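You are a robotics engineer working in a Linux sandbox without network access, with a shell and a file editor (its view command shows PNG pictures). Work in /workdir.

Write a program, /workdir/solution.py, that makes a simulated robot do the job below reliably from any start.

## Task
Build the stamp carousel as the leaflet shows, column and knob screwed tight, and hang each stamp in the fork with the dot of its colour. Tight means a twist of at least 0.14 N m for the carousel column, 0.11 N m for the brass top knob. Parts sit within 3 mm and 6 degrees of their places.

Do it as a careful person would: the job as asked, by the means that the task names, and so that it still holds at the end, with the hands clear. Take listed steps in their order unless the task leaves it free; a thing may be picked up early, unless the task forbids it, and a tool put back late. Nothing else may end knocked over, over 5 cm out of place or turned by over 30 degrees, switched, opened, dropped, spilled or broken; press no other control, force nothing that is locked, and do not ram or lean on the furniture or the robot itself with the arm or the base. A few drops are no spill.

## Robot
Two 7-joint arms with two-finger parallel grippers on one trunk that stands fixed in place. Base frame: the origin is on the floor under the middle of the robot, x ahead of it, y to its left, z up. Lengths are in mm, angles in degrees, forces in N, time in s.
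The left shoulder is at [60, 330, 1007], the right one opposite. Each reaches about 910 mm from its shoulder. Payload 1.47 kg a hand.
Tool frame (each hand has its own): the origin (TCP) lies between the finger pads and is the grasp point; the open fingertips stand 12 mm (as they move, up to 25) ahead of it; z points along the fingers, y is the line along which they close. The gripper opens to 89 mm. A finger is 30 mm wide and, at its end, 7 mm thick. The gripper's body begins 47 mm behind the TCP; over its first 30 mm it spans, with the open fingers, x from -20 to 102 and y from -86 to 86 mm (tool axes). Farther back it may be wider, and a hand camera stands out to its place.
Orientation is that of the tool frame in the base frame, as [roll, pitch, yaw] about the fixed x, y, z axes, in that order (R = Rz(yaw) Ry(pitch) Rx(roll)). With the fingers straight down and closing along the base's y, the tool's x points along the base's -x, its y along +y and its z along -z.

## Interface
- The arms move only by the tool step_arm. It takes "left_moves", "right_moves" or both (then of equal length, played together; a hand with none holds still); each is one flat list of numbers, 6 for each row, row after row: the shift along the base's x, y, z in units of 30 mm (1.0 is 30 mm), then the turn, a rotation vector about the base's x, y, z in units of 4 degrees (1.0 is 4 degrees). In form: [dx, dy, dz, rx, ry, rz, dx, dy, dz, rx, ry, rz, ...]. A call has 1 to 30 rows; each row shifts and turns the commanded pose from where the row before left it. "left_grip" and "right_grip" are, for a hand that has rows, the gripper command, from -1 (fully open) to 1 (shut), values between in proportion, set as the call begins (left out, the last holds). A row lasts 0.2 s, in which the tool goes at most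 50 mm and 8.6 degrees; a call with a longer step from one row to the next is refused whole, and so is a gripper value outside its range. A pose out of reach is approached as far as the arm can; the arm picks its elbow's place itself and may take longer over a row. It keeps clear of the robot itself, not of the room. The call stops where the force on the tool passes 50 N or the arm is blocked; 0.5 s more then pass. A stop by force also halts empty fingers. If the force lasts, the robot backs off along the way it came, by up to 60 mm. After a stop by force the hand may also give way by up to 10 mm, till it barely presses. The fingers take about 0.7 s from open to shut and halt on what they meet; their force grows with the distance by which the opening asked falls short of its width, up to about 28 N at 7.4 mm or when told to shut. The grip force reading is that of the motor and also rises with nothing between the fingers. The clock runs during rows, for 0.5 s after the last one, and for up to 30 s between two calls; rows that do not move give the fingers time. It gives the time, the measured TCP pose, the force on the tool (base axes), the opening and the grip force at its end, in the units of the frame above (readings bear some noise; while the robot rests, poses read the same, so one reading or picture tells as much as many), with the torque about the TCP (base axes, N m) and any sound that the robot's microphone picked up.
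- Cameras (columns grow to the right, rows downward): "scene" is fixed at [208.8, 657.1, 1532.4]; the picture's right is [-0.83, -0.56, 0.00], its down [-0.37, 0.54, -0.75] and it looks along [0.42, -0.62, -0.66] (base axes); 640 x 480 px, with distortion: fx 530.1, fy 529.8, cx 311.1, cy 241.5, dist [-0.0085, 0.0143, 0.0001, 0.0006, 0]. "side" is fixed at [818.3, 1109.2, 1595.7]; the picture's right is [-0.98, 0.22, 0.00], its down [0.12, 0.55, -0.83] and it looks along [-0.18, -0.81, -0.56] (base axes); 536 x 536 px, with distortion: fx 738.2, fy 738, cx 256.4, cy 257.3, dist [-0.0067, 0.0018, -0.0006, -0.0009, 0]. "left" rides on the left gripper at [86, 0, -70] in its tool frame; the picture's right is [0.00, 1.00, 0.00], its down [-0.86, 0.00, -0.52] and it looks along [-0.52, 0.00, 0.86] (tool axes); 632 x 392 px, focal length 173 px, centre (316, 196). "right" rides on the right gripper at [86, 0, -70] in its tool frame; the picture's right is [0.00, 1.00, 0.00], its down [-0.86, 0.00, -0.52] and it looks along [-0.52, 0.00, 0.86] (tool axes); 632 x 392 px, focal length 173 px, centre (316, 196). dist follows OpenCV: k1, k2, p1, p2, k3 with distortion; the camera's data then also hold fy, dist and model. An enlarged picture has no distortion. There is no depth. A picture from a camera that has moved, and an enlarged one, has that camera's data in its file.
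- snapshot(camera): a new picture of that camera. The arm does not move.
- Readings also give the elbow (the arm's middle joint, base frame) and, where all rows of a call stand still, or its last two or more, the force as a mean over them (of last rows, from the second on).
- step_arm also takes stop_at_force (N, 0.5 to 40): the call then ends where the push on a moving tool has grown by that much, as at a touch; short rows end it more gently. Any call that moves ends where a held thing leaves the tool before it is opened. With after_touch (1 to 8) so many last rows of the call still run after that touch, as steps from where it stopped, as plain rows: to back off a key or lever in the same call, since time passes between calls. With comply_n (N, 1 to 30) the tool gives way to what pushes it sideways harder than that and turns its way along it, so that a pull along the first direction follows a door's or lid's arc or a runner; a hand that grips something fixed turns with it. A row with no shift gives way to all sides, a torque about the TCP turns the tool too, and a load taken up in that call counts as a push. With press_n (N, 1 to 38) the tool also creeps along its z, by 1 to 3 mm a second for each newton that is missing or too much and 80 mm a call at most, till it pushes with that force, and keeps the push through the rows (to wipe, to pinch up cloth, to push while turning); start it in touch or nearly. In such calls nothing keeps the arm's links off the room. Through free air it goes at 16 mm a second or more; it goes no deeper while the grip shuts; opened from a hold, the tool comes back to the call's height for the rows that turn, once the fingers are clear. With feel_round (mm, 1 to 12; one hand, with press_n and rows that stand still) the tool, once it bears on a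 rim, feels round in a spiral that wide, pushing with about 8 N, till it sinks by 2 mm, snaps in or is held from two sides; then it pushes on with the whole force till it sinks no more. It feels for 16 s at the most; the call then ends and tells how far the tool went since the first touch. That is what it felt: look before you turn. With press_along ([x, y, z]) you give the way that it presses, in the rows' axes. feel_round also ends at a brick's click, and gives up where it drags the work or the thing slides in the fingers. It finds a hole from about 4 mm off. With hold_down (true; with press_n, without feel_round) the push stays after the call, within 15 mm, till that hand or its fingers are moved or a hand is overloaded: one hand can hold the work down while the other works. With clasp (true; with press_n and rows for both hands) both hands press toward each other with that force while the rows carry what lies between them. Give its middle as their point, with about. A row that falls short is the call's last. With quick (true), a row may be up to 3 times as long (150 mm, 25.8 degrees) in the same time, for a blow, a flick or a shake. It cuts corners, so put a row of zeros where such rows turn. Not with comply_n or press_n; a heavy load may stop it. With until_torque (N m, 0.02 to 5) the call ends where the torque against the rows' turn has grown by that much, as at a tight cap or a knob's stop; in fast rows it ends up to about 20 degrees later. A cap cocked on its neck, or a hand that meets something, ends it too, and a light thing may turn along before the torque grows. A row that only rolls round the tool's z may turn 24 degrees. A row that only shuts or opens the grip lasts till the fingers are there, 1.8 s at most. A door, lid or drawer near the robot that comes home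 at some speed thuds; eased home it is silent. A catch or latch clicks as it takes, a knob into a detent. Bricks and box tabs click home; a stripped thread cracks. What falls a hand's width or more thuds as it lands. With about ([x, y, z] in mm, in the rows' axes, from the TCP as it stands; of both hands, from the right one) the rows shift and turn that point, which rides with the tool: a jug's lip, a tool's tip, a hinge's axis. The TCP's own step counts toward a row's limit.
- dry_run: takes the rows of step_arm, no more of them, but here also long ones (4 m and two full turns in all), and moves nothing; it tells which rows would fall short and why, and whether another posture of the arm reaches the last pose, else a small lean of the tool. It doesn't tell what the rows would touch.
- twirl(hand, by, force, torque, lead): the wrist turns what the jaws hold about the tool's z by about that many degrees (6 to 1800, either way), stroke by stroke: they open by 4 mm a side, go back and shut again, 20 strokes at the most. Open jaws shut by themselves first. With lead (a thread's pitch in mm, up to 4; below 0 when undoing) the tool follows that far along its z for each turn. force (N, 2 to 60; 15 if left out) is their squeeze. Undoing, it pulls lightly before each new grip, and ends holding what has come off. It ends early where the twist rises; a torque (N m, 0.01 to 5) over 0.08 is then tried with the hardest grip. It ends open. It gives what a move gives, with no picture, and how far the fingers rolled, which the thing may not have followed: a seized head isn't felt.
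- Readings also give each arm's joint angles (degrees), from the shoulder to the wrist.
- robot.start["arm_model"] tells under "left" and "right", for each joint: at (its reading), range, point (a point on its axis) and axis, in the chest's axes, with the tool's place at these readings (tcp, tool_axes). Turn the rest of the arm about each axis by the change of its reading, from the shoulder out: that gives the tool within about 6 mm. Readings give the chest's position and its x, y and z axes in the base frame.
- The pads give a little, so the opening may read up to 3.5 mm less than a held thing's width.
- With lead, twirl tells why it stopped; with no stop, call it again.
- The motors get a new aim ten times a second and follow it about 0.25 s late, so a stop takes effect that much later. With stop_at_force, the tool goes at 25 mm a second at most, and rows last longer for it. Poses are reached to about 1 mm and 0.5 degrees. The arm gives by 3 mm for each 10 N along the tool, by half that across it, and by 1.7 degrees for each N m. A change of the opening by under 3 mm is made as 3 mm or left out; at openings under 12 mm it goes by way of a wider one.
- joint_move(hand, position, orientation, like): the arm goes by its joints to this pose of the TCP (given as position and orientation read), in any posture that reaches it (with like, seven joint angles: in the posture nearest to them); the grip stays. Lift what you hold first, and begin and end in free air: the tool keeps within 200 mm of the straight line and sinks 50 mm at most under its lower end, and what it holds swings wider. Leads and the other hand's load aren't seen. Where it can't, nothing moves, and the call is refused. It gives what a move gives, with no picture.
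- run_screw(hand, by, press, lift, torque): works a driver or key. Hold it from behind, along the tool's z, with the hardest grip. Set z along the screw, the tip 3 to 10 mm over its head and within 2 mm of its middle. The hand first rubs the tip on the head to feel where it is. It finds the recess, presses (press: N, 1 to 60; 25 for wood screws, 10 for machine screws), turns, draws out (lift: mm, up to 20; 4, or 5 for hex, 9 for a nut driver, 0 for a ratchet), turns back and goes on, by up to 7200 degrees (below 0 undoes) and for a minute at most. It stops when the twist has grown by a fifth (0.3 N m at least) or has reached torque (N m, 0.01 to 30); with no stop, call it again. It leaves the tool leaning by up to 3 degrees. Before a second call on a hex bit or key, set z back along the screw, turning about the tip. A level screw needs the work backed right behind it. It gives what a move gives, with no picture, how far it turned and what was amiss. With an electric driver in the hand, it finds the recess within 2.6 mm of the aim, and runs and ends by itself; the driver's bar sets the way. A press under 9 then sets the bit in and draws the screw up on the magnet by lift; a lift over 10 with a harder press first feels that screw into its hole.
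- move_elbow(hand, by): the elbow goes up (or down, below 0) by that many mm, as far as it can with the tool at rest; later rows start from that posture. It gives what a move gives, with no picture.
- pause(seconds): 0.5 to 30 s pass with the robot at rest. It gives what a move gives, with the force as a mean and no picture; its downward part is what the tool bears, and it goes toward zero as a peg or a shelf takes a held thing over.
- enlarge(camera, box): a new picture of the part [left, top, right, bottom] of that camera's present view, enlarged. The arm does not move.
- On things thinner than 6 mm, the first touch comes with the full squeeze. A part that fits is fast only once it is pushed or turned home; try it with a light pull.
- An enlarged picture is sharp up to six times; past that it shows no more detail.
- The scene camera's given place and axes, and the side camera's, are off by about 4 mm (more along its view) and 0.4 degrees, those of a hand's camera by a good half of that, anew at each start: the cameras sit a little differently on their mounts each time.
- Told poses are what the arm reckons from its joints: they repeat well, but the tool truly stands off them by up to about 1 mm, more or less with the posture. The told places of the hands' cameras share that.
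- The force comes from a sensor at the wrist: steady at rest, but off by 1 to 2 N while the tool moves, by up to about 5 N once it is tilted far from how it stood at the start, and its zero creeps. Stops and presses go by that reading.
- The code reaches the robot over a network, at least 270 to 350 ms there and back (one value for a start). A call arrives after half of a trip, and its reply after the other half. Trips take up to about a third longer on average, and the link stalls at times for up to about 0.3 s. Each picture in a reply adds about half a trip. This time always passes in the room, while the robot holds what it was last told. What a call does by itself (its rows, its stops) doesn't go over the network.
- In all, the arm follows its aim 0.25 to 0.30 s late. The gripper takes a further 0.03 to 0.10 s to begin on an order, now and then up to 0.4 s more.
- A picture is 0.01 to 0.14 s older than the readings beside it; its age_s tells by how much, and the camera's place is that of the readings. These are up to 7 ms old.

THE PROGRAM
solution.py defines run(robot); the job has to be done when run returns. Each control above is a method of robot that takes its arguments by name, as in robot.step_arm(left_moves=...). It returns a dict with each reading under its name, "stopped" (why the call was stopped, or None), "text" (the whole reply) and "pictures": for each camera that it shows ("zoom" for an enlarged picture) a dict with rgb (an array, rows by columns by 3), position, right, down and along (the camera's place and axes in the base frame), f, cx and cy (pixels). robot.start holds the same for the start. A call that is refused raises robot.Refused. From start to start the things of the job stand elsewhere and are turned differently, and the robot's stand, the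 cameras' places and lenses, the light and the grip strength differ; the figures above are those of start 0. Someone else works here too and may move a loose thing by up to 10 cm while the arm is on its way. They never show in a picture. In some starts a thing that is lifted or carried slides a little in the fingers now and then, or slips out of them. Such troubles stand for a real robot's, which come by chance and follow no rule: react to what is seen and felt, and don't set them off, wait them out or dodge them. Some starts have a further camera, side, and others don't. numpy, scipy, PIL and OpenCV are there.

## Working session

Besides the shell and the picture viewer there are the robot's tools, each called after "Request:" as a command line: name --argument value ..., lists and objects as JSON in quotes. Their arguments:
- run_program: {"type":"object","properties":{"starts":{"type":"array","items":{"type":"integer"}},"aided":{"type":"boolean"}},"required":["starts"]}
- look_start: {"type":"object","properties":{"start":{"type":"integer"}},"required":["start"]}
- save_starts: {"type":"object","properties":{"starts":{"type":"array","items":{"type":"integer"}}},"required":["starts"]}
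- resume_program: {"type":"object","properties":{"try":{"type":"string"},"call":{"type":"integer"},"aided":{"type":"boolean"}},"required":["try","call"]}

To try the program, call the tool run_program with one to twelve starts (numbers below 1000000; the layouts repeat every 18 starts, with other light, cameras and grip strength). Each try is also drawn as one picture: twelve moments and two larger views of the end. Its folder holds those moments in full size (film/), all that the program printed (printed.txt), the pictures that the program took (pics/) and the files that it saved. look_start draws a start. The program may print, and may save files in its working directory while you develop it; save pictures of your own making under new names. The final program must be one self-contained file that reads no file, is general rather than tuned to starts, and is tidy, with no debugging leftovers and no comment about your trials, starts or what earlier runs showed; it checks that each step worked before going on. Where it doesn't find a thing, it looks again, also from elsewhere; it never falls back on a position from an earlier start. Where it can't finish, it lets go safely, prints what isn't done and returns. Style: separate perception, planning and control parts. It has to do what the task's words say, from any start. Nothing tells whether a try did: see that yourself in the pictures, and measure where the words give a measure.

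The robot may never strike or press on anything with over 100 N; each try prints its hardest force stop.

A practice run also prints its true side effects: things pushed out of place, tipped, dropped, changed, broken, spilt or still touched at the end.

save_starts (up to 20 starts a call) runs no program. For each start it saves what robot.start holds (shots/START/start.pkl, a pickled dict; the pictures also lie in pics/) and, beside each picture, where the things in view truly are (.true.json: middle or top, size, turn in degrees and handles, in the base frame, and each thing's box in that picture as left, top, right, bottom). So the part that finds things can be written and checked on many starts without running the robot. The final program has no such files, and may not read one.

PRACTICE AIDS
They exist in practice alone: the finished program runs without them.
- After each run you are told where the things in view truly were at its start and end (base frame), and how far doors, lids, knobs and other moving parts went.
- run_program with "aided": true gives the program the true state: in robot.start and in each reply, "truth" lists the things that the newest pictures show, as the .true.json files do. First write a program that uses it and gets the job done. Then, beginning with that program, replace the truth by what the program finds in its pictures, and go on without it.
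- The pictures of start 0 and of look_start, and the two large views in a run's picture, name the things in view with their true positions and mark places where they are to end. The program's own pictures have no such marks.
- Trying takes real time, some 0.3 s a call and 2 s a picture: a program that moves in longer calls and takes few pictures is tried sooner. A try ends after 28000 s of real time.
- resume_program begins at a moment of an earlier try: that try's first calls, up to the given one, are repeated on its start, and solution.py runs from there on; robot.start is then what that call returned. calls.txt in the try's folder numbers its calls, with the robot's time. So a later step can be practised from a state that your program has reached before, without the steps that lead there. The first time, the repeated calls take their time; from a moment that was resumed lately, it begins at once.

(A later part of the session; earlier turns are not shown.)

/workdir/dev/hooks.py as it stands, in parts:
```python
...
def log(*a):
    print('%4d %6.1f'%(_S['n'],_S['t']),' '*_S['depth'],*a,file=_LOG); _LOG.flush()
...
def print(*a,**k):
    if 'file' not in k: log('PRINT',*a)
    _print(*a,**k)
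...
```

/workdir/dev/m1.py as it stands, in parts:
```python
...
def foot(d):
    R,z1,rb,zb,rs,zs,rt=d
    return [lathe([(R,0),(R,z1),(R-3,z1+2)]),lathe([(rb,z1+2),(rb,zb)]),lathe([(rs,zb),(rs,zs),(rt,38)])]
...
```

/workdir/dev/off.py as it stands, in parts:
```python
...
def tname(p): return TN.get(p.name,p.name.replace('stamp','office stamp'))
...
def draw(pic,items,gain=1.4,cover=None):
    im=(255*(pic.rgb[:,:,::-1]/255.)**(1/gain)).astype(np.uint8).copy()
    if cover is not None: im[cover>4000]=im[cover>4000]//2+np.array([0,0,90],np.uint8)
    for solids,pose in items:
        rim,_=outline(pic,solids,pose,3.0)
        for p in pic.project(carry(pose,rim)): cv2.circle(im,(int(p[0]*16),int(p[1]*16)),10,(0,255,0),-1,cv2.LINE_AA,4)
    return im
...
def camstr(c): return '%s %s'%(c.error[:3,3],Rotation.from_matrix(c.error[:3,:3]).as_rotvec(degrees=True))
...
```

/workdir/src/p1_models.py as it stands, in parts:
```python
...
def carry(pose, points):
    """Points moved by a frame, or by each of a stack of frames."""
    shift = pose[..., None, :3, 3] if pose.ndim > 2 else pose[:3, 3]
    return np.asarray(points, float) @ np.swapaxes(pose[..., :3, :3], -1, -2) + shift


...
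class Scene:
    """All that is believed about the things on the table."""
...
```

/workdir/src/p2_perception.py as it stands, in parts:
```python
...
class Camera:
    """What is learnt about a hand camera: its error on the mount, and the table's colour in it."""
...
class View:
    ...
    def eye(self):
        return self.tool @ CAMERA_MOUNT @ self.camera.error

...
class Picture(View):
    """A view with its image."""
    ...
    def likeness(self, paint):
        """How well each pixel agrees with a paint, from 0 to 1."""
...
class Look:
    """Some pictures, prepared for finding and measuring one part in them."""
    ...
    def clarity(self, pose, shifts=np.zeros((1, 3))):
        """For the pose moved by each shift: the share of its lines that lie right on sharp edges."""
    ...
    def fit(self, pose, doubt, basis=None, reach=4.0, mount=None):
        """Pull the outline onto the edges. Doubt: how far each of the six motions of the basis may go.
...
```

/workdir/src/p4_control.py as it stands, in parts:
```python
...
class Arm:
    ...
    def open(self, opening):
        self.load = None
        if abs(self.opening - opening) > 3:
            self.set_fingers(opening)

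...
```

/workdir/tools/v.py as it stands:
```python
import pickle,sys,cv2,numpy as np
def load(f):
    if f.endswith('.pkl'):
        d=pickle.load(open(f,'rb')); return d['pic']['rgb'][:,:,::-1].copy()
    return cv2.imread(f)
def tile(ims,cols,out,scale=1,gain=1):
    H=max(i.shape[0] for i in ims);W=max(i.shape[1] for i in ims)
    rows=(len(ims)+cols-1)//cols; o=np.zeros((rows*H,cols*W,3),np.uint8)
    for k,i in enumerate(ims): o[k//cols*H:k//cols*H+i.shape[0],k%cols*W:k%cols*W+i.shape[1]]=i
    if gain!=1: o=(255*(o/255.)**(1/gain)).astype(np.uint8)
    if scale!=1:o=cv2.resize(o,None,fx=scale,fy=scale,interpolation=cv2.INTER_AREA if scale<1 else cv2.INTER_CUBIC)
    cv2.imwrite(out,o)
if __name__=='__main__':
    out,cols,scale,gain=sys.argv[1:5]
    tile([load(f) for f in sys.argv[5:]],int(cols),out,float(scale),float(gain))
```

```bash
cd /workdir && cat dev/hooks.py tools/build.sh tools/lg.sh dev/off.py; ls runs/014_start1 | head -20; ls runs/014_start1/st | head -30; du -sh runs
```

```text
# ======== DEV HOOKS ========
import pickle, time, os, traceback
np.set_printoptions(precision=2,suppress=True,linewidth=220)
_LOG=open('log.txt','w'); _S=dict(job=None,truth={},n=0,fit=0,t=0,depth=0)
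def log(*a):
    print('%4d %6.1f'%(_S['n'],_S['t']),' '*_S['depth'],*a,file=_LOG); _LOG.flush()
_TN={'leaflet':'stamp carousel leaflet','foot':'iron carousel foot','wheel':'carousel wheel','column':'carousel column','knob':'brass top knob'}
def _err(part,pose):
    t=_S['truth'].get(_TN.get(part.name,part.name.replace('stamp','office stamp')))
    if not t or pose is None: return ''
    c=carry(pose,(0,0,part.height/2)); m=60 if part.name=='wheel' else 360
    y=((yaw_of(pose)-t['yaw']-(30 if m==60 else 0)+m/2)%m-m/2) if len(part.yaws)>1 else 0
    return 'ERR %s yaw %.1f tilt %s'%(c-t['centre'],y,t['tilt'])
def _short(a):
    if isinstance(a,Part): return a.name
    if isinstance(a,Transfer): return 'T(%s lean %d spin %d %s %s)'%(a.hand,a.lean,a.spin,a.target[:3,3].round(),a.is_final)
    if isinstance(a,np.ndarray): return str(a[:3,3].round(1))+' %.1f/%.1f'%(yaw_of(a),lean_of(a)) if a.shape==(4,4) else (str(a.round(1)) if a.size<7 else '')
    if isinstance(a,(list,dict,Picture)): return ''
    if isinstance(a,tuple): return '('+','.join(_short(x) for x in a)+')'
    if isinstance(a,float): return '%.2f'%a
    return str(a)
def _trace(cls,name,post=None):
    f=getattr(cls,name)
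    def g(self,*a,**k):
        log('>',name,*map(_short,a)); _S['depth']+=1
        try: r=f(self,*a,**k)
        finally: _S['depth']-=1
        x=post(self,a,r) if post else ''
        if r is not None and not isinstance(r,(Picture,list)) or x: log('<',name,_short(r),x)
        return r
    setattr(cls,name,g)
for _n in 'get_ready take_stock survey find look_round read_label pick grip set_down fetch thread_on mount fasten tighten put_wheel hang slide_in lift_off release'.split()+list(globals().get('_MORE',[])):
    if hasattr(Job,_n): _trace(Job,_n)
_trace(Job,'calibrate',lambda s,a,r:'cam %s %s foot %s'%(s.arm.camera.error[:3,3],Rotation.from_matrix(s.arm.camera.error[:3,:3]).as_rotvec(degrees=True),_err(s.scene.foot,s.scene.foot.pose)))
_trace(Job,'review',lambda s,a,r:str([p.name[:3] for p in r if p.mounted])+' '+_err(s.scene.wheel,s.scene.wheel.pose))
_trace(Job,'poke',lambda s,a,r:'')
_trace(Job,'measure_carousel',lambda s,a,r:_short(a[0].pose)+' '+_err(a[0],a[0].pose))
_ml=Job.measure_load
def _measure_load(s,*a,**k):
    part,g0=s.arm.load; r=_ml(s,*a,**k); g1=s.arm.load[1]; G=(0,0,part.grip_height)
    log('load',part.name,'d',carry(g1,G)-carry(g0,G),'rot',Rotation.from_matrix(g1[:3,:3]@g0[:3,:3].T).as_rotvec(degrees=True),'end',g1[:3,3]-g0[:3,3],'w',s.arm.opening,_err(part,s.arm.tool@g1)); return r
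Job.measure_load=_measure_load
_fu=find_upright
def find_upright(scene,part,pictures,area):
    s,p=_fu(scene,part,pictures,area); log('seen',part.name,'%.2f'%s,_short(p) if p is not None else '',_err(part,p)); return s,p
_fn=find_near
def find_near(scene,part,pictures,pose,*a):
    s,p=_fn(scene,part,pictures,pose,*a); log('near',part.name,'%.2f'%s,'d',p[:3,3]-pose[:3,3],_err(part,p)); return s,p
_ff=find_in_fingers
def find_in_fingers(scene,picture):
    s,g=_ff(scene,picture); log('infingers %.2f'%s,'before',_err(picture.load[0],picture.tool@picture.load[1])); return s,g
_mt=Job.moved_things
def _moved(s):
    r=_mt(s)
    if r: log('MOVED?',[p.name for p in r])
    return r
Job.moved_things=_moved
_call=Arm.call
def _c(s,control,**k):
    r=_call(s,control,**k); _S['n']+=1; _S['t']=r.get('time',_S['t'])
    for t in r.get('truth') or []: _S['truth'][t['name']]=t
    if control not in('enlarge','snapshot'):
        o={a:b for a,b in k.items() if 'moves' not in a and a!='hand'}; n=len(k.get(s.hand+'_moves',[]))//6
        log('.',s.hand[0],control[:5],n,o or '',np.r_[s.tool[:3,3],wrap(tool_pose(s.tool)[3:])].round(1),'F',s.reading('force'),'tw %.3f'%s.twist(),'w',s.opening,'el',s.reading('elbow')[2],'J',s.reading('joint angles')[[0,2,4,5,6]].round(),
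            *[(a,r[a]) for a in r if a in('fingers rolled',) or 'sound' in a or 'heard' in a],'STOP '+r['stopped'].replace('the force on the tool changed by as much as was asked','touch')[:110].split('; the commanded')[0] if r.get('stopped') else '')
    return r
Arm.call=_c
_pi=Picture.__init__
def _pinit(s,camera,data,*a,**k):
    _pi(s,camera,data,*a,**k); s.rgb=data['rgb']; s.n=_S['n']; s.raw=data
Picture.__init__=_pinit
_fit=Look.fit
def _f(s,pose,*a,**k):
    r=_fit(s,pose,*a,**k); os.makedirs('fit',exist_ok=True); _S['fit']+=1
    if len(s.pictures)<3 or 'mount' in k:
      for pic,cover in s:
        im=(255*(pic.rgb[:,:,::-1]/255.)**(1/1.4)).astype(np.uint8).copy()
        for P,c in((pose,(0,0,255)),(r,(0,255,0))):
            pts=carry(P,outline(pic,s.part.marks,P,2.0)[0])
            if len(pts):
              for p in pic.project(pts[pic.shows(cover,pts)]): cv2.circle(im,(int(p[0]*16),int(p[1]*16)),12,c,-1,cv2.LINE_AA,4)
        cv2.imwrite('fit/%04d_%s.jpg'%(pic.n,s.part.name.split()[0]),im)
    return r
Look.fit=_f
def _dump(job,name):
    st=dict(scene=job.scene,cams={h:a.camera for h,a in job.arms.items()},loads={h:a.load for h,a in job.arms.items()},hand=job.arm and job.arm.hand)
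    def plain(o):
        if isinstance(o,Part): return o.name
    d=dict(poses={p.name:(p.pose,p.mounted,p.label,p.is_lost) for p in job.scene.parts},scene={k:v for k,v in job.scene.__dict__.items() if k in('forks','table_span','is_surveyed','dot_misfits')},
           cams={h:a.camera.__dict__ for h,a in job.arms.items()},loads={h:a.load and (a.load[0].name,a.load[1]) for h,a in job.arms.items()},hand=st['hand'],truth=_S['truth'])
    os.makedirs('st',exist_ok=True); pickle.dump(d,open('st/%s.pkl'%name,'wb'))
def _restore(job,f):
    d=pickle.load(open(f,'rb')); by={p.name:p for p in job.scene.parts}
    for n,(a,b,c,e) in d['poses'].items(): by[n].pose,by[n].mounted,by[n].label,by[n].is_lost=a,b,c,e
    job.uncalibrated=[]
    job.scene.__dict__.update(d['scene'])
    for h,a in job.arms.items():
        a.camera.__dict__.update(d['cams'][h]); a.load=d['loads'][h] and (by[d['loads'][h][0]],d['loads'][h][1])
    job.arm=d['hand'] and job.arms[d['hand']]
_ap=Arm.picture
def _pic(s,*a,**k):
    r=_ap(s,*a,**k); _dump(_S['job'],'p%04d'%_S['n']); pickle.dump(dict(data=dict(r.raw,rgb=cv2.imencode('.png',r.rgb)[1]),opening=r.opening,hand=s.hand),open('st/i%04d.pkl'%_S['n'],'wb')); return r
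Arm.picture=_pic
_att=Job.attempt
def _attempt(s,step,*a,**k):
    _S['step']=_S.get('step',-1)+1
    if _RESUME and _S['step']<_RESUME[1]: return
    if _STOP is not None and _S['step']>=_STOP: raise Trouble('dev stop')
    _dump(s,'step%02d'%_S['step']); log('=== STEP',_S['step'],'call',_S['n'])
    return _att(s,step,*a,**k)
Job.attempt=_attempt
_print=print
def print(*a,**k):
    if 'file' not in k: log('PRINT',*a)
    _print(*a,**k)
_ji=Job.__init__
def _jinit(s,robot):
    _ji(s,robot); _S['job']=s
    if _RESUME: _restore(s,'/workdir/runs/%s/st/step%02d.pkl'%_RESUME[:2]); _S['n']=_RESUME[2]
Job.__init__=_jinit
_run=run
def run(robot):
    for t in robot.start.get('truth') or []: _S['truth'][t['name']]=t
    t0=time.process_time()
    try: _run(robot)
    except Exception:
        log(traceback.format_exc()); _print(traceback.format_exc()[-400:])
    _print('end t=%.0f calls=%d cpu=%.0f'%(_S['t'],_S['n'],time.process_time()-t0))
#!/bin/bash
# build.sh final | dev [STOP] [RESUME tuple]
cd /workdir
cat src/p*.py > solution.py
if [ "$1" = dev ]; then printf '\n_STOP=%s\n_RESUME=%s\n' "${2:-None}" "${3:-None}" >> solution.py; cat dev/hooks.py >> solution.py; fi
python3 -m py_compile solution.py && echo built
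#!/bin/bash
# lg.sh run from to : compact log between calls
awk -v a=$2 -v b=$3 '$1>=a && $1<=b' runs/$1/log.txt | sed -E 's/^ *([0-9]+) +[0-9.]+ +/\1 /; s/ el [0-9.]+ J \[[^]]*\]//; s/ +/ /g; s/STOP stopped in row ([0-9]+) \([a-z]+ hand\):/STOP \1/; s/\{.stop_at_force.: ([0-9.]+)\}/f\1/; s/step_ //' | cut -c1-${4:-170}
import sys,glob,pickle,time,importlib.util
sys.path[:0]=['tools']
src=''.join(open(f).read() for f in sorted(glob.glob('/workdir/src/p*.py')))
exec(compile(src,'sol','exec'),globals())
from v import tile
np.set_printoptions(precision=2,suppress=True,linewidth=200)
TN={'leaflet':'stamp carousel leaflet','foot':'iron carousel foot','wheel':'carousel wheel','column':'carousel column','knob':'brass top knob'}
def tname(p): return TN.get(p.name,p.name.replace('stamp','office stamp'))
def LP(f,cam,hand):
    d=pickle.load(open(f,'rb')); p=Picture(cam,d['pic'],d['state'][hand+'_width']); p.rgb=d['pic']['rgb']; return p
def draw(pic,items,gain=1.4,cover=None):
    im=(255*(pic.rgb[:,:,::-1]/255.)**(1/gain)).astype(np.uint8).copy()
    if cover is not None: im[cover>4000]=im[cover>4000]//2+np.array([0,0,90],np.uint8)
    for solids,pose in items:
        rim,_=outline(pic,solids,pose,3.0)
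        for p in pic.project(carry(pose,rim)): cv2.circle(im,(int(p[0]*16),int(p[1]*16)),10,(0,255,0),-1,cv2.LINE_AA,4)
    return im
def loadD(d):
    R=pickle.load(open(d+'/D.pkl','rb')); cams={h:Camera() for h in SHOULDERS}; out=[]
    for e in R['D']:
        data=dict(e['data']); data['rgb']=cv2.imdecode(data['rgb'],1); p=Picture(cams[e['hand']],data,e['opening']); p.rgb=data['rgb']; p.tag=e['tag']; p.hand=e['hand']; p.truth=e['truth']; out.append(p)
    for h in cams: learn_table_tint([p for p in out if p.hand==h and p.tag=='survey'])
    S=Scene(); S.leaflet.pose=R['leaflet']; T=out[-1].truth
    for p in S.parts[1:]: t=T[tname(p)]; p.pose=frame([*t['centre'][:2],800],t['yaw']+(30 if p is S.wheel else 0))
    S.is_surveyed=True
    return S,cams,out
def camstr(c): return '%s %s'%(c.error[:3,3],Rotation.from_matrix(c.error[:3,:3]).as_rotvec(degrees=True))
def loadC(d):
    S,cams,P=loadD(d); cal=pickle.load(open('dev/cal12.pkl','rb'))
    for h in cams: cams[h].error=cal[d,h]
    return S,cams,P
calls.txt
film
film.png
fit
log.txt
pics
printed.txt
solution.py
st
i0006.pkl
i0008.pkl
i0011.pkl
i0013.pkl
i0015.pkl
i0017.pkl
i0019.pkl
i0021.pkl
i0023.pkl
i0025.pkl
i0027.pkl
i0030.pkl
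i0032.pkl
i0034.pkl
i0036.pkl
i0038.pkl
i0040.pkl
i0042.pkl
i0044.pkl
i0046.pkl
i0049.pkl
i0051.pkl
i0054.pkl
i0055.pkl
i0062.pkl
i0064.pkl
i0066.pkl
i0093.pkl
i0094.pkl
i0101.pkl
1.5G	runs
```

```bash
cd /workdir && cat > dev/rp.py <<'EOF'
exec(open('/workdir/dev/off.py').read())
def state(run,n):
    d=pickle.load(open('runs/%s/st/p%04d.pkl'%(run,n),'rb')); S=Scene(); by={p.name:p for p in S.parts}
    for k,(a,b,c,e) in d['poses'].items():
        if k in by: by[k].pose,by[k].mounted,by[k].label,by[k].is_lost=a,b,c,e
    S.__dict__.update(d['scene']); cams={}
    for h in d['cams']: cams[h]=Camera(); cams[h].__dict__.update(d['cams'][h])
    loads={h:l and (by[l[0]],l[1]) for h,l in d['loads'].items()}
    return S,cams,loads,d['truth'],by
def pic(run,n,cams,loads=None):
    e=pickle.load(open('runs/%s/st/i%04d.pkl'%(run,n),'rb')); data=dict(e['data']); data['rgb']=cv2.imdecode(data['rgb'],1)
    p=Picture(cams[e['hand']],data,e['opening'],loads and loads[e['hand']]); p.rgb=data['rgb']; p.hand=e['hand']; p.n=n; return p
def pics(run): return sorted(int(f[-8:-4]) for f in glob.glob('runs/%s/st/i*.pkl'%run))
def save(name,ims,cols=2,scale=1.0):
    h=max(i.shape[0] for i in ims); w=max(i.shape[1] for i in ims); rows=-(-len(ims)//cols); out=np.zeros((rows*h,cols*w,3),np.uint8)
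    for k,i in enumerate(ims):
        if i.ndim==2: i=np.dstack([(np.clip(i,0,1)*255).astype(np.uint8)]*3)
        out[k//cols*h:k//cols*h+i.shape[0],k%cols*w:k%cols*w+i.shape[1]]=i
    cv2.imwrite('view/%s.png'%name,cv2.resize(out,None,fx=scale,fy=scale,interpolation=cv2.INTER_AREA))
def terr(part,pose,T):
    t=T.get(tname(part)); return carry(pose,(0,0,part.height/2))-t['centre']
EOF
grep -n -E "PRINT|MOVED|STEP" runs/014_start1/log.txt | head -30; grep -n -E "knob" runs/014_start1/log.txt | head -30 | cut -c1-170
```

```text
1:   0    0.0  === STEP 0 call 0
32:  42   99.1  === STEP 1 call 42
49:  51  120.7  === STEP 2 call 51
112:  90  311.1  === STEP 3 call 90
170: 128  389.2  === STEP 4 call 128
190: 141  412.0  PRINT trouble: the grip on the knob failed
230: 178  496.0  PRINT trouble: the knob was not found
269: 214  577.2  PRINT trouble: the knob was not found
308: 250  658.1  PRINT trouble: the knob was not found
347: 286  739.2  PRINT trouble: the knob was not found
348: 286  739.2  PRINT not done: g failed 5 times
47:  51  120.7   seen knob 0.90 [463.4 159.7 800. ] -0.0/0.0 ERR [-1.59  0.66  0.3 ] yaw 0.0 tilt 0
114:  90  311.1   > fetch knob None
115:  90  311.1    > pick knob T(left lean 0 spin 315 [485. 264. 800.] False)
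118:  94  315.7     seen knob 0.71 [464.3 158.6 800. ] -0.0/0.0 ERR [-0.75 -0.41  0.3 ] yaw 0.0 tilt 0
119:  94  315.7     > grip knob [-0.  -0.  30.5] 135.0/180.0
129: 101  329.9     load knob d [0.35 0.32 0.33] rot [-0.06  0.15  0.  ] end [0.4  0.34 0.33] w 27.1 ERR [ 0.21 -0.57 -0.53] yaw 0.0 tilt 1
133: 104  336.3     > release knob
171: 128  389.2  > fasten knob wheel
172: 128  389.2   > mount knob wheel 6.00
173: 128  389.2    > thread_on knob wheel 6.00
174: 128  389.2     > fetch knob 
175: 128  389.2      > pick knob T(left lean 0 spin 60 [564. 144. 952.] True)
178: 132  397.2       seen knob 0.83 [485.9 264.1 800. ] -0.0/0.0 ERR [-0.06  0.08  0.3 ] yaw 0.0 tilt 0
180: 132  397.2      > pick knob T(left lean 0 spin 90 [564. 144. 952.] True)
182: 135  400.0       seen knob 0.83 [485.8 264.3 800. ] -0.0/0.0 ERR [-0.19  0.31  0.3 ] yaw 0.0 tilt 0
183: 135  400.0       > grip knob [ 0.   0.  30.5] -90.0/180.0
190: 141  412.0  PRINT trouble: the grip on the knob failed
191: 141  412.0  > fasten knob wheel
192: 141  412.0   > mount knob wheel 6.00
193: 141  412.0    > thread_on knob wheel 6.00
194: 141  412.0     > fetch knob 
195: 141  412.0      > find knob
196: 141  412.0       > look_round knob 130
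200: 146  424.5        seen knob 0.34 [497.4 357.5 800. ] -0.0/0.0 ERR [-0.62 -0.52 -0.7 ] yaw 0.0 tilt 90
208: 155  444.6       seen knob 0.44 [495.7 354.3 800. ] -0.0/0.0 ERR [-2.3  -3.73 -0.7 ] yaw 0.0 tilt 90
209: 155  444.6       > look_round knob 30
213: 160  457.0        seen knob 0.39 [498.1 358.5 800. ] -0.0/0.0 ERR [ 0.11  0.53 -0.7 ] yaw 0.0 tilt 90
223: 173  483.5       seen knob 0.45 [495.8 355.1 800. ] -0.0/0.0 ERR [-2.19 -2.89 -0.7 ] yaw 0.0 tilt 90
224: 173  483.5       > look_round knob 30
228: 178  496.0        seen knob 0.37 [498.  358.2 800. ] -0.0/0.0 ERR [ 0.    0.24 -0.7 ] yaw 0.0 tilt 90
```

```bash
cd /workdir && python3 - <<'EOF'
exec(open('dev/rp.py').read())
run='014_start1'; last=None
for n in pics(run):
    T=pickle.load(open('runs/%s/st/p%04d.pkl'%(run,n),'rb'))['truth']
    t=T.get('brass top knob')
    if t and (last is None or t['centre']!=last): print(n,{k:v for k,v in t.items() if k not in('name',)}); last=t['centre']
EOF
```

```text
6 {'centre': [465.0, 159.0, 813.0], 'size': [28.0, 28.0, 27.0], 'yaw': -12.0, 'tilt': 0, 'foot_top_z': [800.0, 827.0]}
101 {'centre': [485.0, 264.0, 838.0], 'size': [28.0, 28.0, 27.0], 'yaw': 18.0, 'tilt': 1, 'foot_top_z': [824.0, 852.0]}
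108 {'centre': [486.0, 264.0, 813.0], 'size': [28.0, 28.0, 27.0], 'yaw': 18.0, 'tilt': 0, 'foot_top_z': [800.0, 827.0]}
144 {'centre': [498.0, 358.0, 814.0], 'size': [28.0, 28.0, 27.0], 'yaw': -14.0, 'tilt': 90, 'foot_top_z': [797.0, 830.0]}
```

```bash
cd /workdir && tools/lg.sh 014_start1 128 146 200; sed -n 128,146p runs/014_start1/calls.txt | cut -c1-200; python3 - <<'EOF'
exec(open('dev/rp.py').read())
run='014_start1'; S,c,l,T,by=state(run,146)
ps=[n for n in pics(run) if 128<=n<=160]; print(ps)
save('a',[draw(pic(run,n,c),[]) for n in (131,132,134,135,144,146,158,160)],2,0.8)
EOF
```

```text
128 . l 6 [564.7 143.8 994.1 -67.1 0. ] F [-0.4 0.5 -0.1] tw 0.010 w 47.5 
128 === STEP 4 call 128
128 > fasten knob wheel
128 > mount knob wheel 6.00
128 > thread_on knob wheel 6.00
128 > fetch knob 
128 > pick knob T(left lean 0 spin 60 [564. 144. 952.] True)
129 . l 30 [486. 264.1 880.2 90.4 0.1] F [ 0. 0.6 -0.1] tw -0.010 w 47.5 
130 . l 1 [486.1 264. 880.5 90.4 0.1] F [-0.1 0.6 0. ] tw -0.010 w 47.5 
132 seen knob 0.83 [485.9 264.1 800. ] -0.0/0.0 ERR [-0.06 0.08 0.3 ] yaw 0.0 tilt 0
132 < pick False 
132 > pick knob T(left lean 0 spin 90 [564. 144. 952.] True)
133 . l 4 [486.5 264.6 880.4 89.9 0.1] F [-0.1 0.6 0. ] tw -0.010 w 47.5 
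135 seen knob 0.83 [485.8 264.3 800. ] -0.0/0.0 ERR [-0.19 0.31 0.3 ] yaw 0.0 tilt 0
135 > grip knob [ 0. 0. 30.5] -90.0/180.0
136 . l 5 [486.1 264.5 859.9 89.9 0.1] F [-0.1 0.6 -0.1] tw -0.010 w 47.5 
137 . l 9 f4.0 [486. 264.5 830.3 89.9 0.1] F [0. 0.6 0.1] tw 0.000 w 47.5 
138 . l 3 [486. 264.5 830.4 89.9 0.1] F [-0.1 0.6 0.1] tw 0.000 w 47.5 
139 . l 1 {'left_grip': 1.0} [486. 264.5 830.4 89.9 0.1] F [-0.1 0.6 0.1] tw 0.000 w 0.0 
140 . l 1 {'left_grip': -0.12359550561797761} [486. 264.5 830.4 89.9 0.1] F [-0.1 0.6 0. ] tw 0.000 w 49.6 
141 . l 6 [485.7 264.5 879.7 89.9 0.1] F [0.1 0.6 0.1] tw -0.010 w 49.6 
141 PRINT trouble: the grip on the knob failed
141 > fasten knob wheel
141 > mount knob wheel 6.00
141 > thread_on knob wheel 6.00
141 > fetch knob 
141 > find knob
141 > look_round knob 130
142 . l 1 {'left_grip': -1.0} [485.7 264.5 879.6 89.9 0.1] F [-0.1 0.7 0.1] tw 0.000 w 88.8 
143 . l 29 [ 450.6 303.9 1053.2 -48.6 15.1] F [-0.3 0.4 0. ] tw -0.004 w 88.8 
145 . l 15 [ 440.2 236.6 1053. 31.3 14.8] F [-0.1 0.6 0.3] tw 0.002 w 88.3 
146 seen knob 0.34 [497.4 357.5 800. ] -0.0/0.0 ERR [-0.62 -0.52 -0.7 ] yaw 0.0 tilt 90
146 < look_round False 
146 > survey 
128 389.2 s step_arm
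129 396.1 s step_arm
130 397.2 s step_arm
131 397.5 s snapshot
132 398.0 s enlarge
133 400.0 s step_arm
134 400.3 s snapshot
135 400.8 s enlarge
136 402.9 s step_arm
137 405.5 s step_arm
138 407.0 s step_arm
139 408.4 s step_arm
140 409.9 s step_arm
141 412.0 s step_arm
142 413.4 s step_arm
143 420.1 s step_arm
144 420.4 s enlarge
145 424.5 s step_arm
146 424.8 s enlarge
[131, 132, 134, 135, 144, 146, 148, 150, 153, 155, 158, 160]
```

View /workdir/view/a.png

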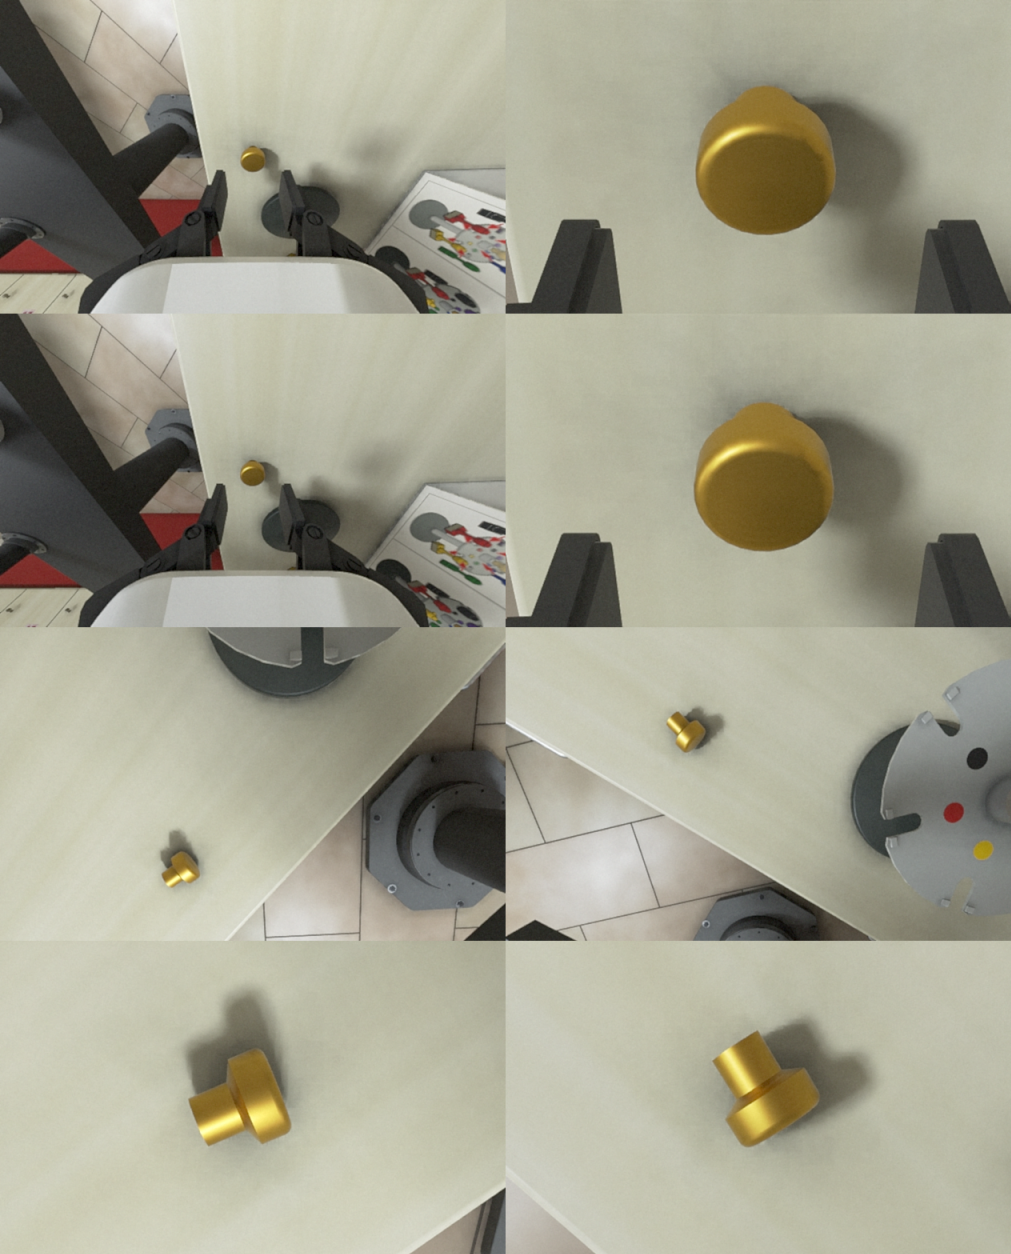

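```bash
cd /workdir && grep -E "PRINT|MOVED|STEP|seen wheel" runs/014_start2/log.txt | head -50 | cut -c1-150; echo; grep -E "PRINT|MOVED|STEP|seen yellow" runs/014_start0/log.txt | head -40 | cut -c1-150
```

```text
   0    0.0  === STEP 0 call 0
  41   90.7  === STEP 1 call 41
  50  111.5   seen wheel 0.91 [643.8  46.6 800. ] 53.1/0.0 ERR [-1.18  0.55 -0.5 ] yaw 0.1 tilt 0
  50  111.5  === STEP 2 call 50
  71  173.7       MOVED? ['wheel']
  77  183.5         seen wheel 0.96 [644.1  47.2 800. ] 52.9/0.0 ERR [-0.92  1.19 -0.5 ] yaw -0.1 tilt 0
 155  330.6  PRINT trouble: the column would not go on
 192  505.8  === STEP 3 call 192
 195  511.8       MOVED? ['wheel']
 196  511.8       seen wheel 0.18 [637.  50. 800.] 7.0/0.0 ERR [-8.01  3.98 -0.5 ] yaw 14.0 tilt 0
 201  523.4         seen wheel 0.96 [644.1  46.9 800. ] 52.8/0.0 ERR [-0.9   0.88 -0.5 ] yaw -0.2 tilt 0
 204  528.6       MOVED? ['wheel']
 205  528.6       seen wheel 0.00  
 210  540.1         seen wheel 0.96 [644.1  46.9 800. ] 53.0/0.0 ERR [-0.89  0.89 -0.5 ] yaw -0.0 tilt 0
 213  545.3       MOVED? ['wheel']
 214  545.3       seen wheel 0.00  
 219  556.8         seen wheel 0.96 [644.   46.9 800. ] 53.0/0.0 ERR [-1.    0.85 -0.5 ] yaw -0.0 tilt 0
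 222  562.0       MOVED? ['wheel']
 223  562.0       seen wheel 0.00  
 228  573.5         seen wheel 0.96 [644.1  46.8 800. ] 52.9/0.0 ERR [-0.9   0.78 -0.5 ] yaw -0.1 tilt 0
 231  578.7       MOVED? ['wheel']
 232  578.7       seen wheel 0.00  
 237  590.2         seen wheel 0.96 [644.2  46.9 800. ] -7.1/0.0 ERR [-0.78  0.92 -0.5 ] yaw -0.1 tilt 0
 240  595.4       MOVED? ['wheel']
 241  595.4       seen wheel 0.00  
 246  606.9         seen wheel 0.96 [644.2  46.8 800. ] 52.8/0.0 ERR [-0.81  0.77 -0.5 ] yaw -0.2 tilt 0
 249  612.1       MOVED? ['wheel']
 250  612.1       seen wheel 0.00  
 255  623.6         seen wheel 0.96 [644.4  46.8 800. ] 52.9/0.0 ERR [-0.62  0.77 -0.5 ] yaw -0.1 tilt 0
 255  623.6  PRINT trouble: the wheel could not be taken
 258  629.7       MOVED? ['wheel']
 259  629.7       seen wheel 0.00  
 264  641.2         seen wheel 0.96 [644.1  46.7 800. ] 52.9/0.0 ERR [-0.85  0.75 -0.5 ] yaw -0.1 tilt 0
 267  647.3       MOVED? ['wheel']
 268  647.3       seen wheel 0.00  
 273  660.0         seen wheel 0.96 [644.1  46.8 800. ] 53.0/0.0 ERR [-0.93  0.77 -0.5 ] yaw -0.0 tilt 0
 276  665.2       MOVED? ['wheel']
 277  665.2       seen wheel 0.17 [637.5  50.3 800. ] 6.7/0.0 ERR [-7.51  4.31 -0.5 ] yaw 13.7 tilt 0
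 282  677.1         seen wheel 0.96 [644.2  46.6 800. ] -7.0/0.0 ERR [-0.81  0.58 -0.5 ] yaw 0.0 tilt 0
 285  682.6       MOVED? ['wheel']
 286  682.6       seen wheel 0.00  
 291  693.7         seen wheel 0.96 [644.2  46.7 800. ] 53.0/0.0 ERR [-0.75  0.68 -0.5 ] yaw -0.0 tilt 0
 294  699.7       MOVED? ['wheel']
 295  699.7       seen wheel 0.82 [644.3  46.  800. ] 52.9/0.0 ERR [-0.69  0.01 -0.5 ] yaw -0.1 tilt 0
 314  741.6  === STEP 4 call 314
 366  999.6  === STEP 5 call 366
 388 1044.7  === STEP 6 call 388
 404 1075.9  PRINT trouble: the fingers met something on the way to the yellow stamp
 437 1141.3  === STEP 7 call 437
 458 1182.9  === STEP 8 call 458

   0    0.0  === STEP 0 call 0
  42   99.6  === STEP 1 call 42
  51  121.2   seen yellow stamp 0.80 [522.2  44.3 800. ] -118.6/0.0 ERR [ 1.17 -0.65  0.  ] yaw -179.6 tilt 0
  51  121.2  === STEP 2 call 51
  81  297.2  === STEP 3 call 81
 106  349.1  === STEP 4 call 106
 137  559.6  === STEP 5 call 137
 144  583.1      MOVED? ['yellow stamp']
 150  595.8        seen yellow stamp 0.77 [523.1  44.8 800. ] 61.1/0.0 ERR [ 2.09 -0.18  0.  ] yaw 0.1 tilt 0
 153  601.8      MOVED? ['yellow stamp']
 159  614.6        seen yellow stamp 0.79 [523.2  45.6 800. ] 60.1/0.0 ERR [2.17 0.64 0.  ] yaw -0.9 tilt 0
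 162  620.6      MOVED? ['yellow stamp']
 168  633.3        seen yellow stamp 0.79 [522.5  45.1 800. ] 61.2/0.0 ERR [1.46 0.07 0.  ] yaw 0.2 tilt 0
 171  639.2      MOVED? ['yellow stamp']
 177  651.8        seen yellow stamp 0.77 [522.6  45.4 800. ] 61.1/0.0 ERR [1.59 0.35 0.  ] yaw 0.1 tilt 0
 180  657.7      MOVED? ['yellow stamp']
 186  670.5        seen yellow stamp 0.76 [522.5  44.9 800. ] 62.0/0.0 ERR [ 1.52 -0.14  0.  ] yaw 1.0 tilt 0
 189  676.4      MOVED? ['yellow stamp']
 195  689.0        seen yellow stamp 0.77 [522.4  45.2 800. ] 61.6/0.0 ERR [1.43 0.2  0.  ] yaw 0.6 tilt 0
 198  695.0      MOVED? ['yellow stamp']
 204  707.6        seen yellow stamp 0.77 [522.9  45.4 800. ] 60.3/0.0 ERR [1.89 0.43 0.  ] yaw -0.7 tilt 0
 204  707.6  PRINT trouble: the red stamp could not be taken
 207  713.4      MOVED? ['yellow stamp']
 213  726.1        seen yellow stamp 0.78 [522.5  45.2 800. ] -118.3/0.0 ERR [1.52 0.17 0.  ] yaw -179.3 tilt 0
 216  732.0      MOVED? ['yellow stamp']
 222  744.6        seen yellow stamp 0.78 [522.7  45.4 800. ] 61.2/0.0 ERR [1.71 0.35 0.  ] yaw 0.2 tilt 0
 225  750.5      MOVED? ['yellow stamp']
 231  763.1        seen yellow stamp 0.77 [522.7  45.6 800. ] -119.4/0.0 ERR [1.74 0.57 0.  ] yaw 179.6 tilt 0
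 234  769.0      MOVED? ['yellow stamp']
 240  781.7        seen yellow stamp 0.77 [522.5  45.3 800. ] 61.3/0.0 ERR [1.52 0.29 0.  ] yaw 0.3 tilt 0
 243  787.6      MOVED? ['yellow stamp']
 249  800.3        seen yellow stamp 0.77 [522.5  45.3 800. ] -118.6/0.0 ERR [1.5  0.35 0.  ] yaw -179.6 tilt 0
 252  806.2      MOVED? ['yellow stamp']
 258  818.8        seen yellow stamp 0.78 [522.6  45.3 800. ] 61.1/0.0 ERR [1.57 0.26 0.  ] yaw 0.1 tilt 0
 261  824.7      MOVED? ['yellow stamp']
 267  837.4        seen yellow stamp 0.77 [522.5  45.3 800. ] 61.1/0.0 ERR [1.45 0.27 0.  ] yaw 0.1 tilt 0
 267  837.4  PRINT trouble: the red stamp could not be taken
 270  843.3      MOVED? ['yellow stamp']
 276  856.0        seen yellow stamp 0.78 [522.8  45.2 800. ] 62.2/0.0 ERR [1.78 0.21 0.  ] yaw 1.2 tilt 0
 279  861.8      MOVED? ['yellow stamp']
```

```bash
cd /workdir && python3 - <<'EOF'
exec(open('dev/rp.py').read())
run='014_start4'; ps=pics(run); print(ps[:24])
S,c,l,T,by=state(run,ps[10]); P=[pic(run,n,c) for n in ps[4:11]]
print(P[0].hand,S.foot.place,T[tname(S.foot)])
look,pose=Look(S,S.foot,P),S.foot.pose
for reach in (10.,2.): pose=look.fit(pose,(8,8,0,0,0,0),reach=reach,mount=(3,3,4,.3,.3,.3)); print(pose[:3,3],camstr(P[0].camera))
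for p in P:
    L=Look(S,S.foot,[p]); print(p.n,L.fit(pose,(3,3,0,0,0,0),reach=2.)[:3,3]-pose[:3,3],L.clarity(pose))
print(look.clarity(pose))
save('a',[draw(p,[(S.foot.marks,pose)]) for p in P]+[P[0].likeness('black')],2,0.7)
EOF
```

```text
[6, 8, 11, 13, 15, 17, 19, 21, 23, 25, 27, 32, 34, 36, 39, 41, 43, 45, 47, 49, 51, 53, 55, 57]
left [516. 160. 800.] {'name': 'iron carousel foot', 'centre': [518.0, 159.0, 819.0], 'size': [128.0, 128.0, 38.0], 'yaw': 121.0, 'tilt': 0, 'foot_top_z': [800.0, 838.0]}
[516.67 158.38 800.  ] [ 0.39 -2.43  0.44] [-0.22  0.25 -0.05]
[516.44 158.83 800.  ] [-1.38 -0.97 -0.5 ] [-0.    0.58 -0.06]
15 [-0.88 -2.52  0.  ] [0.71]
17 [0.67 0.16 0.  ] [0.82]
19 [-0.08  0.13  0.  ] [0.81]
21 [ 0.08 -0.03  0.  ] [0.82]
23 [-0.68  0.19  0.  ] [0.72]
25 [-0.26 -0.85  0.  ] [0.75]
27 [-0.11  0.01  0.  ] [0.85]
[0.83]
```

View /workdir/view/a.png

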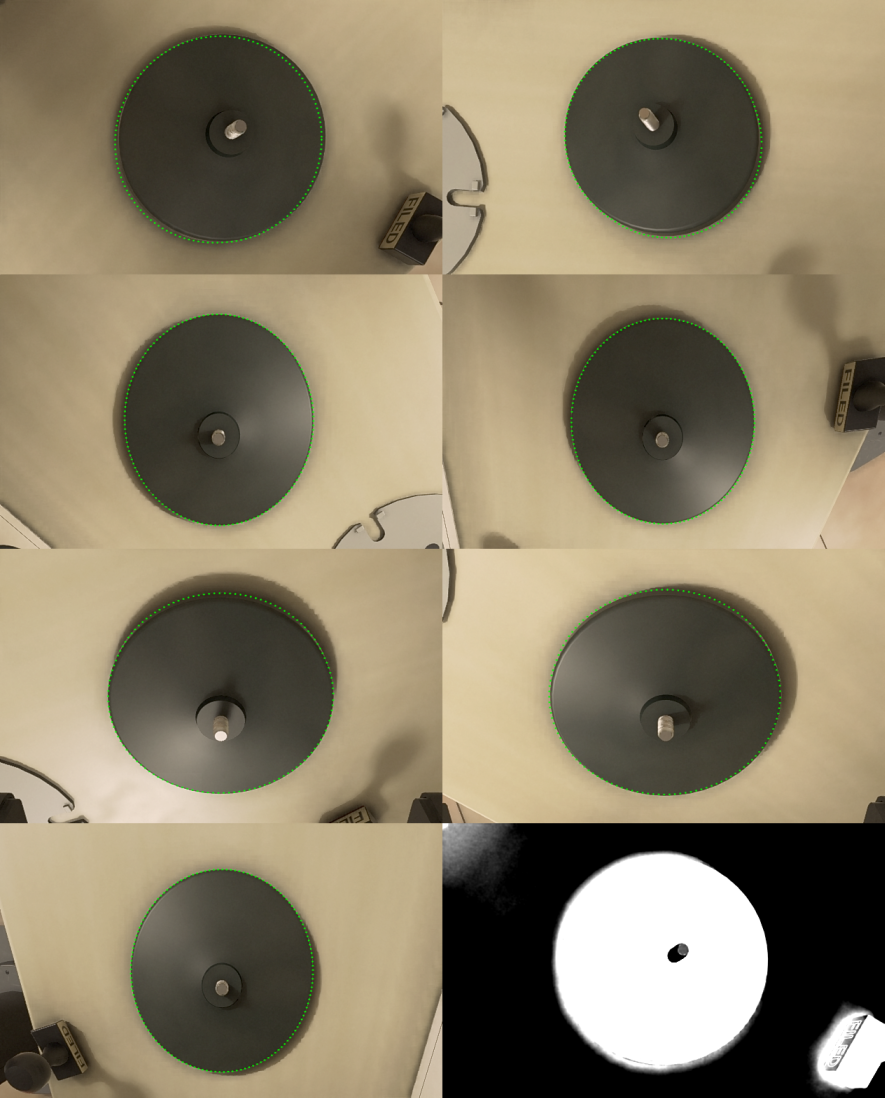

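```bash
cd /workdir && cat > dev/t11.py <<'EOF'
exec(open('dev/rp.py').read())
import re
def calsets():
    for k in range(12):
        run='014_start%d'%k; L=open('runs/%s/log.txt'%run).read().split('\n'); ps=pics(run)
        starts=[int(l.split()[0]) for l in L if '> calibrate' in l]
        for s in starts:
            ns=[n for n in ps if n>s][:7]; S,c,l,T,by=state(run,ns[-1]); 
            for h in c: c[h].error=np.eye(4)
            yield run,S,[pic(run,n,c) for n in ns],T
if __name__=='__main__':
  for run,S,P,T in calsets():
    out=[]
    for reaches in ((10,2),(10,5,4,2)):
        P[0].camera.error=np.eye(4); look,pose=Look(S,S.foot,P),S.foot.pose
        for reach in reaches: pose=look.fit(pose,(8,8,0,0,0,0),reach=reach,mount=(3,3,4,.3,.3,.3))
        a=[np.linalg.norm(Look(S,S.foot,[p]).fit(pose,(3,3,0,0,0,0),reach=2.)[:3,3]-pose[:3,3]) for p in P]
        out.append('%s max %.2f cl %.2f e %s'%(camstr(P[0].camera),max(a),look.clarity(pose)[0],terr(S.foot,pose,T)[:2]))
    print(run[4:],P[0].hand[0],' | '.join(out),flush=True)
EOF
time python3 dev/t11.py
```

```text
start0 l [ 0.   -1.74 -0.6 ] [-0.55  0.02  0.22] max 0.24 cl 0.96 e [1.8  0.82] | [ 0.   -1.75 -0.61] [-0.56  0.02  0.22] max 0.24 cl 0.96 e [1.8  0.82]
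start0 r [0.73 2.8  1.96] [0.25 0.24 0.01] max 0.47 cl 0.99 e [0.53 0.14] | [0.72 2.81 1.97] [0.25 0.24 0.02] max 0.48 cl 0.99 e [0.53 0.14]
start1 l [ 0.25  0.86 -1.61] [-0.49  0.01 -0.4 ] max 0.29 cl 0.83 e [0.06 0.27] | [ 0.23  0.86 -1.62] [-0.49  0.01 -0.4 ] max 0.30 cl 0.83 e [0.06 0.28]
start1 r [ 2.37 -2.59  3.87] [-0.06 -0.2  -0.12] max 0.34 cl 0.97 e [-0.27  0.65] | [ 2.36 -2.6   3.87] [-0.06 -0.2  -0.11] max 0.33 cl 0.97 e [-0.26  0.65]
start2 l [ 0.73 -0.48  0.81] [-0.26 -0.16 -0.04] max 0.30 cl 0.98 e [-0.32 -0.33] | [ 0.73 -0.48  0.8 ] [-0.26 -0.16 -0.04] max 0.31 cl 0.98 e [-0.33 -0.32]
start2 r [1.31 3.21 6.28] [ 0.2  -0.1  -0.15] max 0.32 cl 0.94 e [-0.33  0.33] | [1.29 3.25 6.29] [ 0.2  -0.09 -0.15] max 0.32 cl 0.94 e [-0.33  0.33]
start3 l [-0.88  2.27  3.04] [ 0.16  0.29 -0.1 ] max 0.28 cl 0.98 e [-0.44  0.08] | [-0.88  2.26  3.03] [ 0.16  0.29 -0.09] max 0.27 cl 0.98 e [-0.44  0.08]
start3 r [-1.33 -0.01 -6.59] [-0.18  0.06  0.08] max 0.25 cl 0.94 e [-0.15 -0.37] | [-1.32  0.   -6.6 ] [-0.18  0.06  0.08] max 0.25 cl 0.94 e [-0.14 -0.38]
start4 l [-1.38 -0.97 -0.5 ] [-0.    0.58 -0.06] max 2.67 cl 0.83 e [-1.56 -0.17] | [-1.53 -0.9  -0.51] [ 0.01  0.62 -0.08] max 2.79 cl 0.82 e [-1.55 -0.17]
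start4 l [-0.76 -1.49 -1.81] [-0.27  0.5  -0.12] max 2.57 cl 0.86 e [-1.94 -0.32] | [-0.91 -1.27 -1.86] [-0.24  0.55 -0.14] max 2.80 cl 0.84 e [-1.92 -0.31]
start4 l [-1.03 -1.83 -2.41] [-0.39  0.54 -0.05] max 2.69 cl 0.89 e [-1.82 -0.32] | [-1.03 -1.85 -2.42] [-0.39  0.54 -0.05] max 2.69 cl 0.89 e [-1.82 -0.32]
start4 l [ 1.28 -3.52  0.14] [-0.48  0.13 -0.08] max 1.43 cl 0.79 e [-1.88 -0.92] | [ 1.4  -3.67  0.08] [-0.51  0.1  -0.07] max 1.44 cl 0.79 e [-1.88 -0.87]
start4 l [-0.59 -0.61 -1.95] [-0.15  0.43 -0.  ] max 2.14 cl 0.91 e [-1.81 -0.24] | [-0.6  -0.57 -1.96] [-0.15  0.44 -0.  ] max 2.18 cl 0.91 e [-1.8  -0.24]
start5 l [-0.51  0.98  1.66] [ 0.19 -0.08  0.22] max 0.68 cl 0.98 e [-0.29 -1.48] | [-0.5   0.99  1.66] [ 0.19 -0.08  0.22] max 0.68 cl 0.98 e [-0.29 -1.47]
start5 r [ 3.34 -3.06 -0.81] [-0.27 -0.06 -0.31] max 0.27 cl 0.93 e [-0.91  0.09] | [ 3.35 -3.09 -0.82] [-0.28 -0.06 -0.31] max 0.27 cl 0.93 e [-0.92  0.09]
start6 l [ 1.12 -0.25 -1.46] [-0.29  0.25 -0.09] max 0.26 cl 0.95 e [ 0.08 -0.4 ] | [ 1.14 -0.27 -1.45] [-0.29  0.25 -0.09] max 0.25 cl 0.95 e [ 0.08 -0.4 ]
start6 r [0.66 0.12 5.06] [-0.15 -0.13 -0.09] max 0.24 cl 0.90 e [ 0.25 -1.05] | [0.66 0.12 5.07] [-0.15 -0.13 -0.09] max 0.24 cl 0.90 e [ 0.25 -1.05]
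start7 l [-1.29  0.6   3.31] [ 0.07 -0.21 -0.51] max 0.25 cl 0.89 e [ 0.89 -0.53] | [-1.28  0.59  3.31] [ 0.07 -0.21 -0.51] max 0.25 cl 0.89 e [ 0.89 -0.53]
start7 r [ 1.93 -0.6   2.73] [-0.29 -0.09  0.2 ] max 0.36 cl 0.93 e [ 0.53 -0.33] | [ 1.93 -0.6   2.73] [-0.29 -0.09  0.19] max 0.36 cl 0.93 e [ 0.53 -0.33]
start8 l [-1.36  0.4  -0.61] [-0.24 -0.08  0.02] max 0.76 cl 0.93 e [ 0.66 -0.42] | [-1.35  0.37 -0.62] [-0.24 -0.08  0.02] max 0.76 cl 0.93 e [ 0.66 -0.43]
start8 r [-1.85 -2.99  2.73] [-0.37 -0.16  0.3 ] max 0.46 cl 0.98 e [ 0.47 -0.78] | [-1.84 -3.01  2.72] [-0.37 -0.16  0.3 ] max 0.47 cl 0.98 e [ 0.47 -0.78]
start9 l [-0.17 -0.36  2.34] [-0.09  0.14 -0.08] max 0.28 cl 0.93 e [-1.22 -0.88] | [-0.16 -0.38  2.34] [-0.1   0.14 -0.07] max 0.28 cl 0.93 e [-1.22 -0.88]
start9 r [ 1.58 -2.19  2.65] [-0.21 -0.03 -0.12] max 0.29 cl 0.89 e [-0.66 -0.61] | [ 1.59 -2.21  2.65] [-0.22 -0.04 -0.12] max 0.27 cl 0.89 e [-0.66 -0.61]
start10 l [-1.95  1.51 -3.29] [0.33 0.4  0.27] max 0.32 cl 0.98 e [-0.47  1.04] | [-1.94  1.52 -3.29] [0.33 0.4  0.27] max 0.31 cl 0.98 e [-0.47  1.05]
start10 r [-1.23 -2.1  -0.61] [-0.18  0.34 -0.08] max 0.32 cl 0.91 e [-0.6  1.7] | [-1.22 -2.12 -0.63] [-0.18  0.34 -0.08] max 0.32 cl 0.91 e [-0.6  1.7]
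start11 l [-3.37 -2.46 -3.14] [-0.22  0.04  0.18] max 0.46 cl 0.92 e [-0.26  0.21] | [-3.37 -2.49 -3.13] [-0.23  0.04  0.18] max 0.46 cl 0.92 e [-0.26  0.21]
start11 r [ 2.65 -1.07 -3.23] [-0.49 -0.04 -0.05] max 0.69 cl 0.88 e [-0.9  -0.02] | [ 2.88 -2.14 -3.82] [-0.71 -0.12 -0.01] max 0.50 cl 0.88 e [-1.06  0.03]
real	0m21.628s
user	0m21.561s
sys	0m0.148s
```

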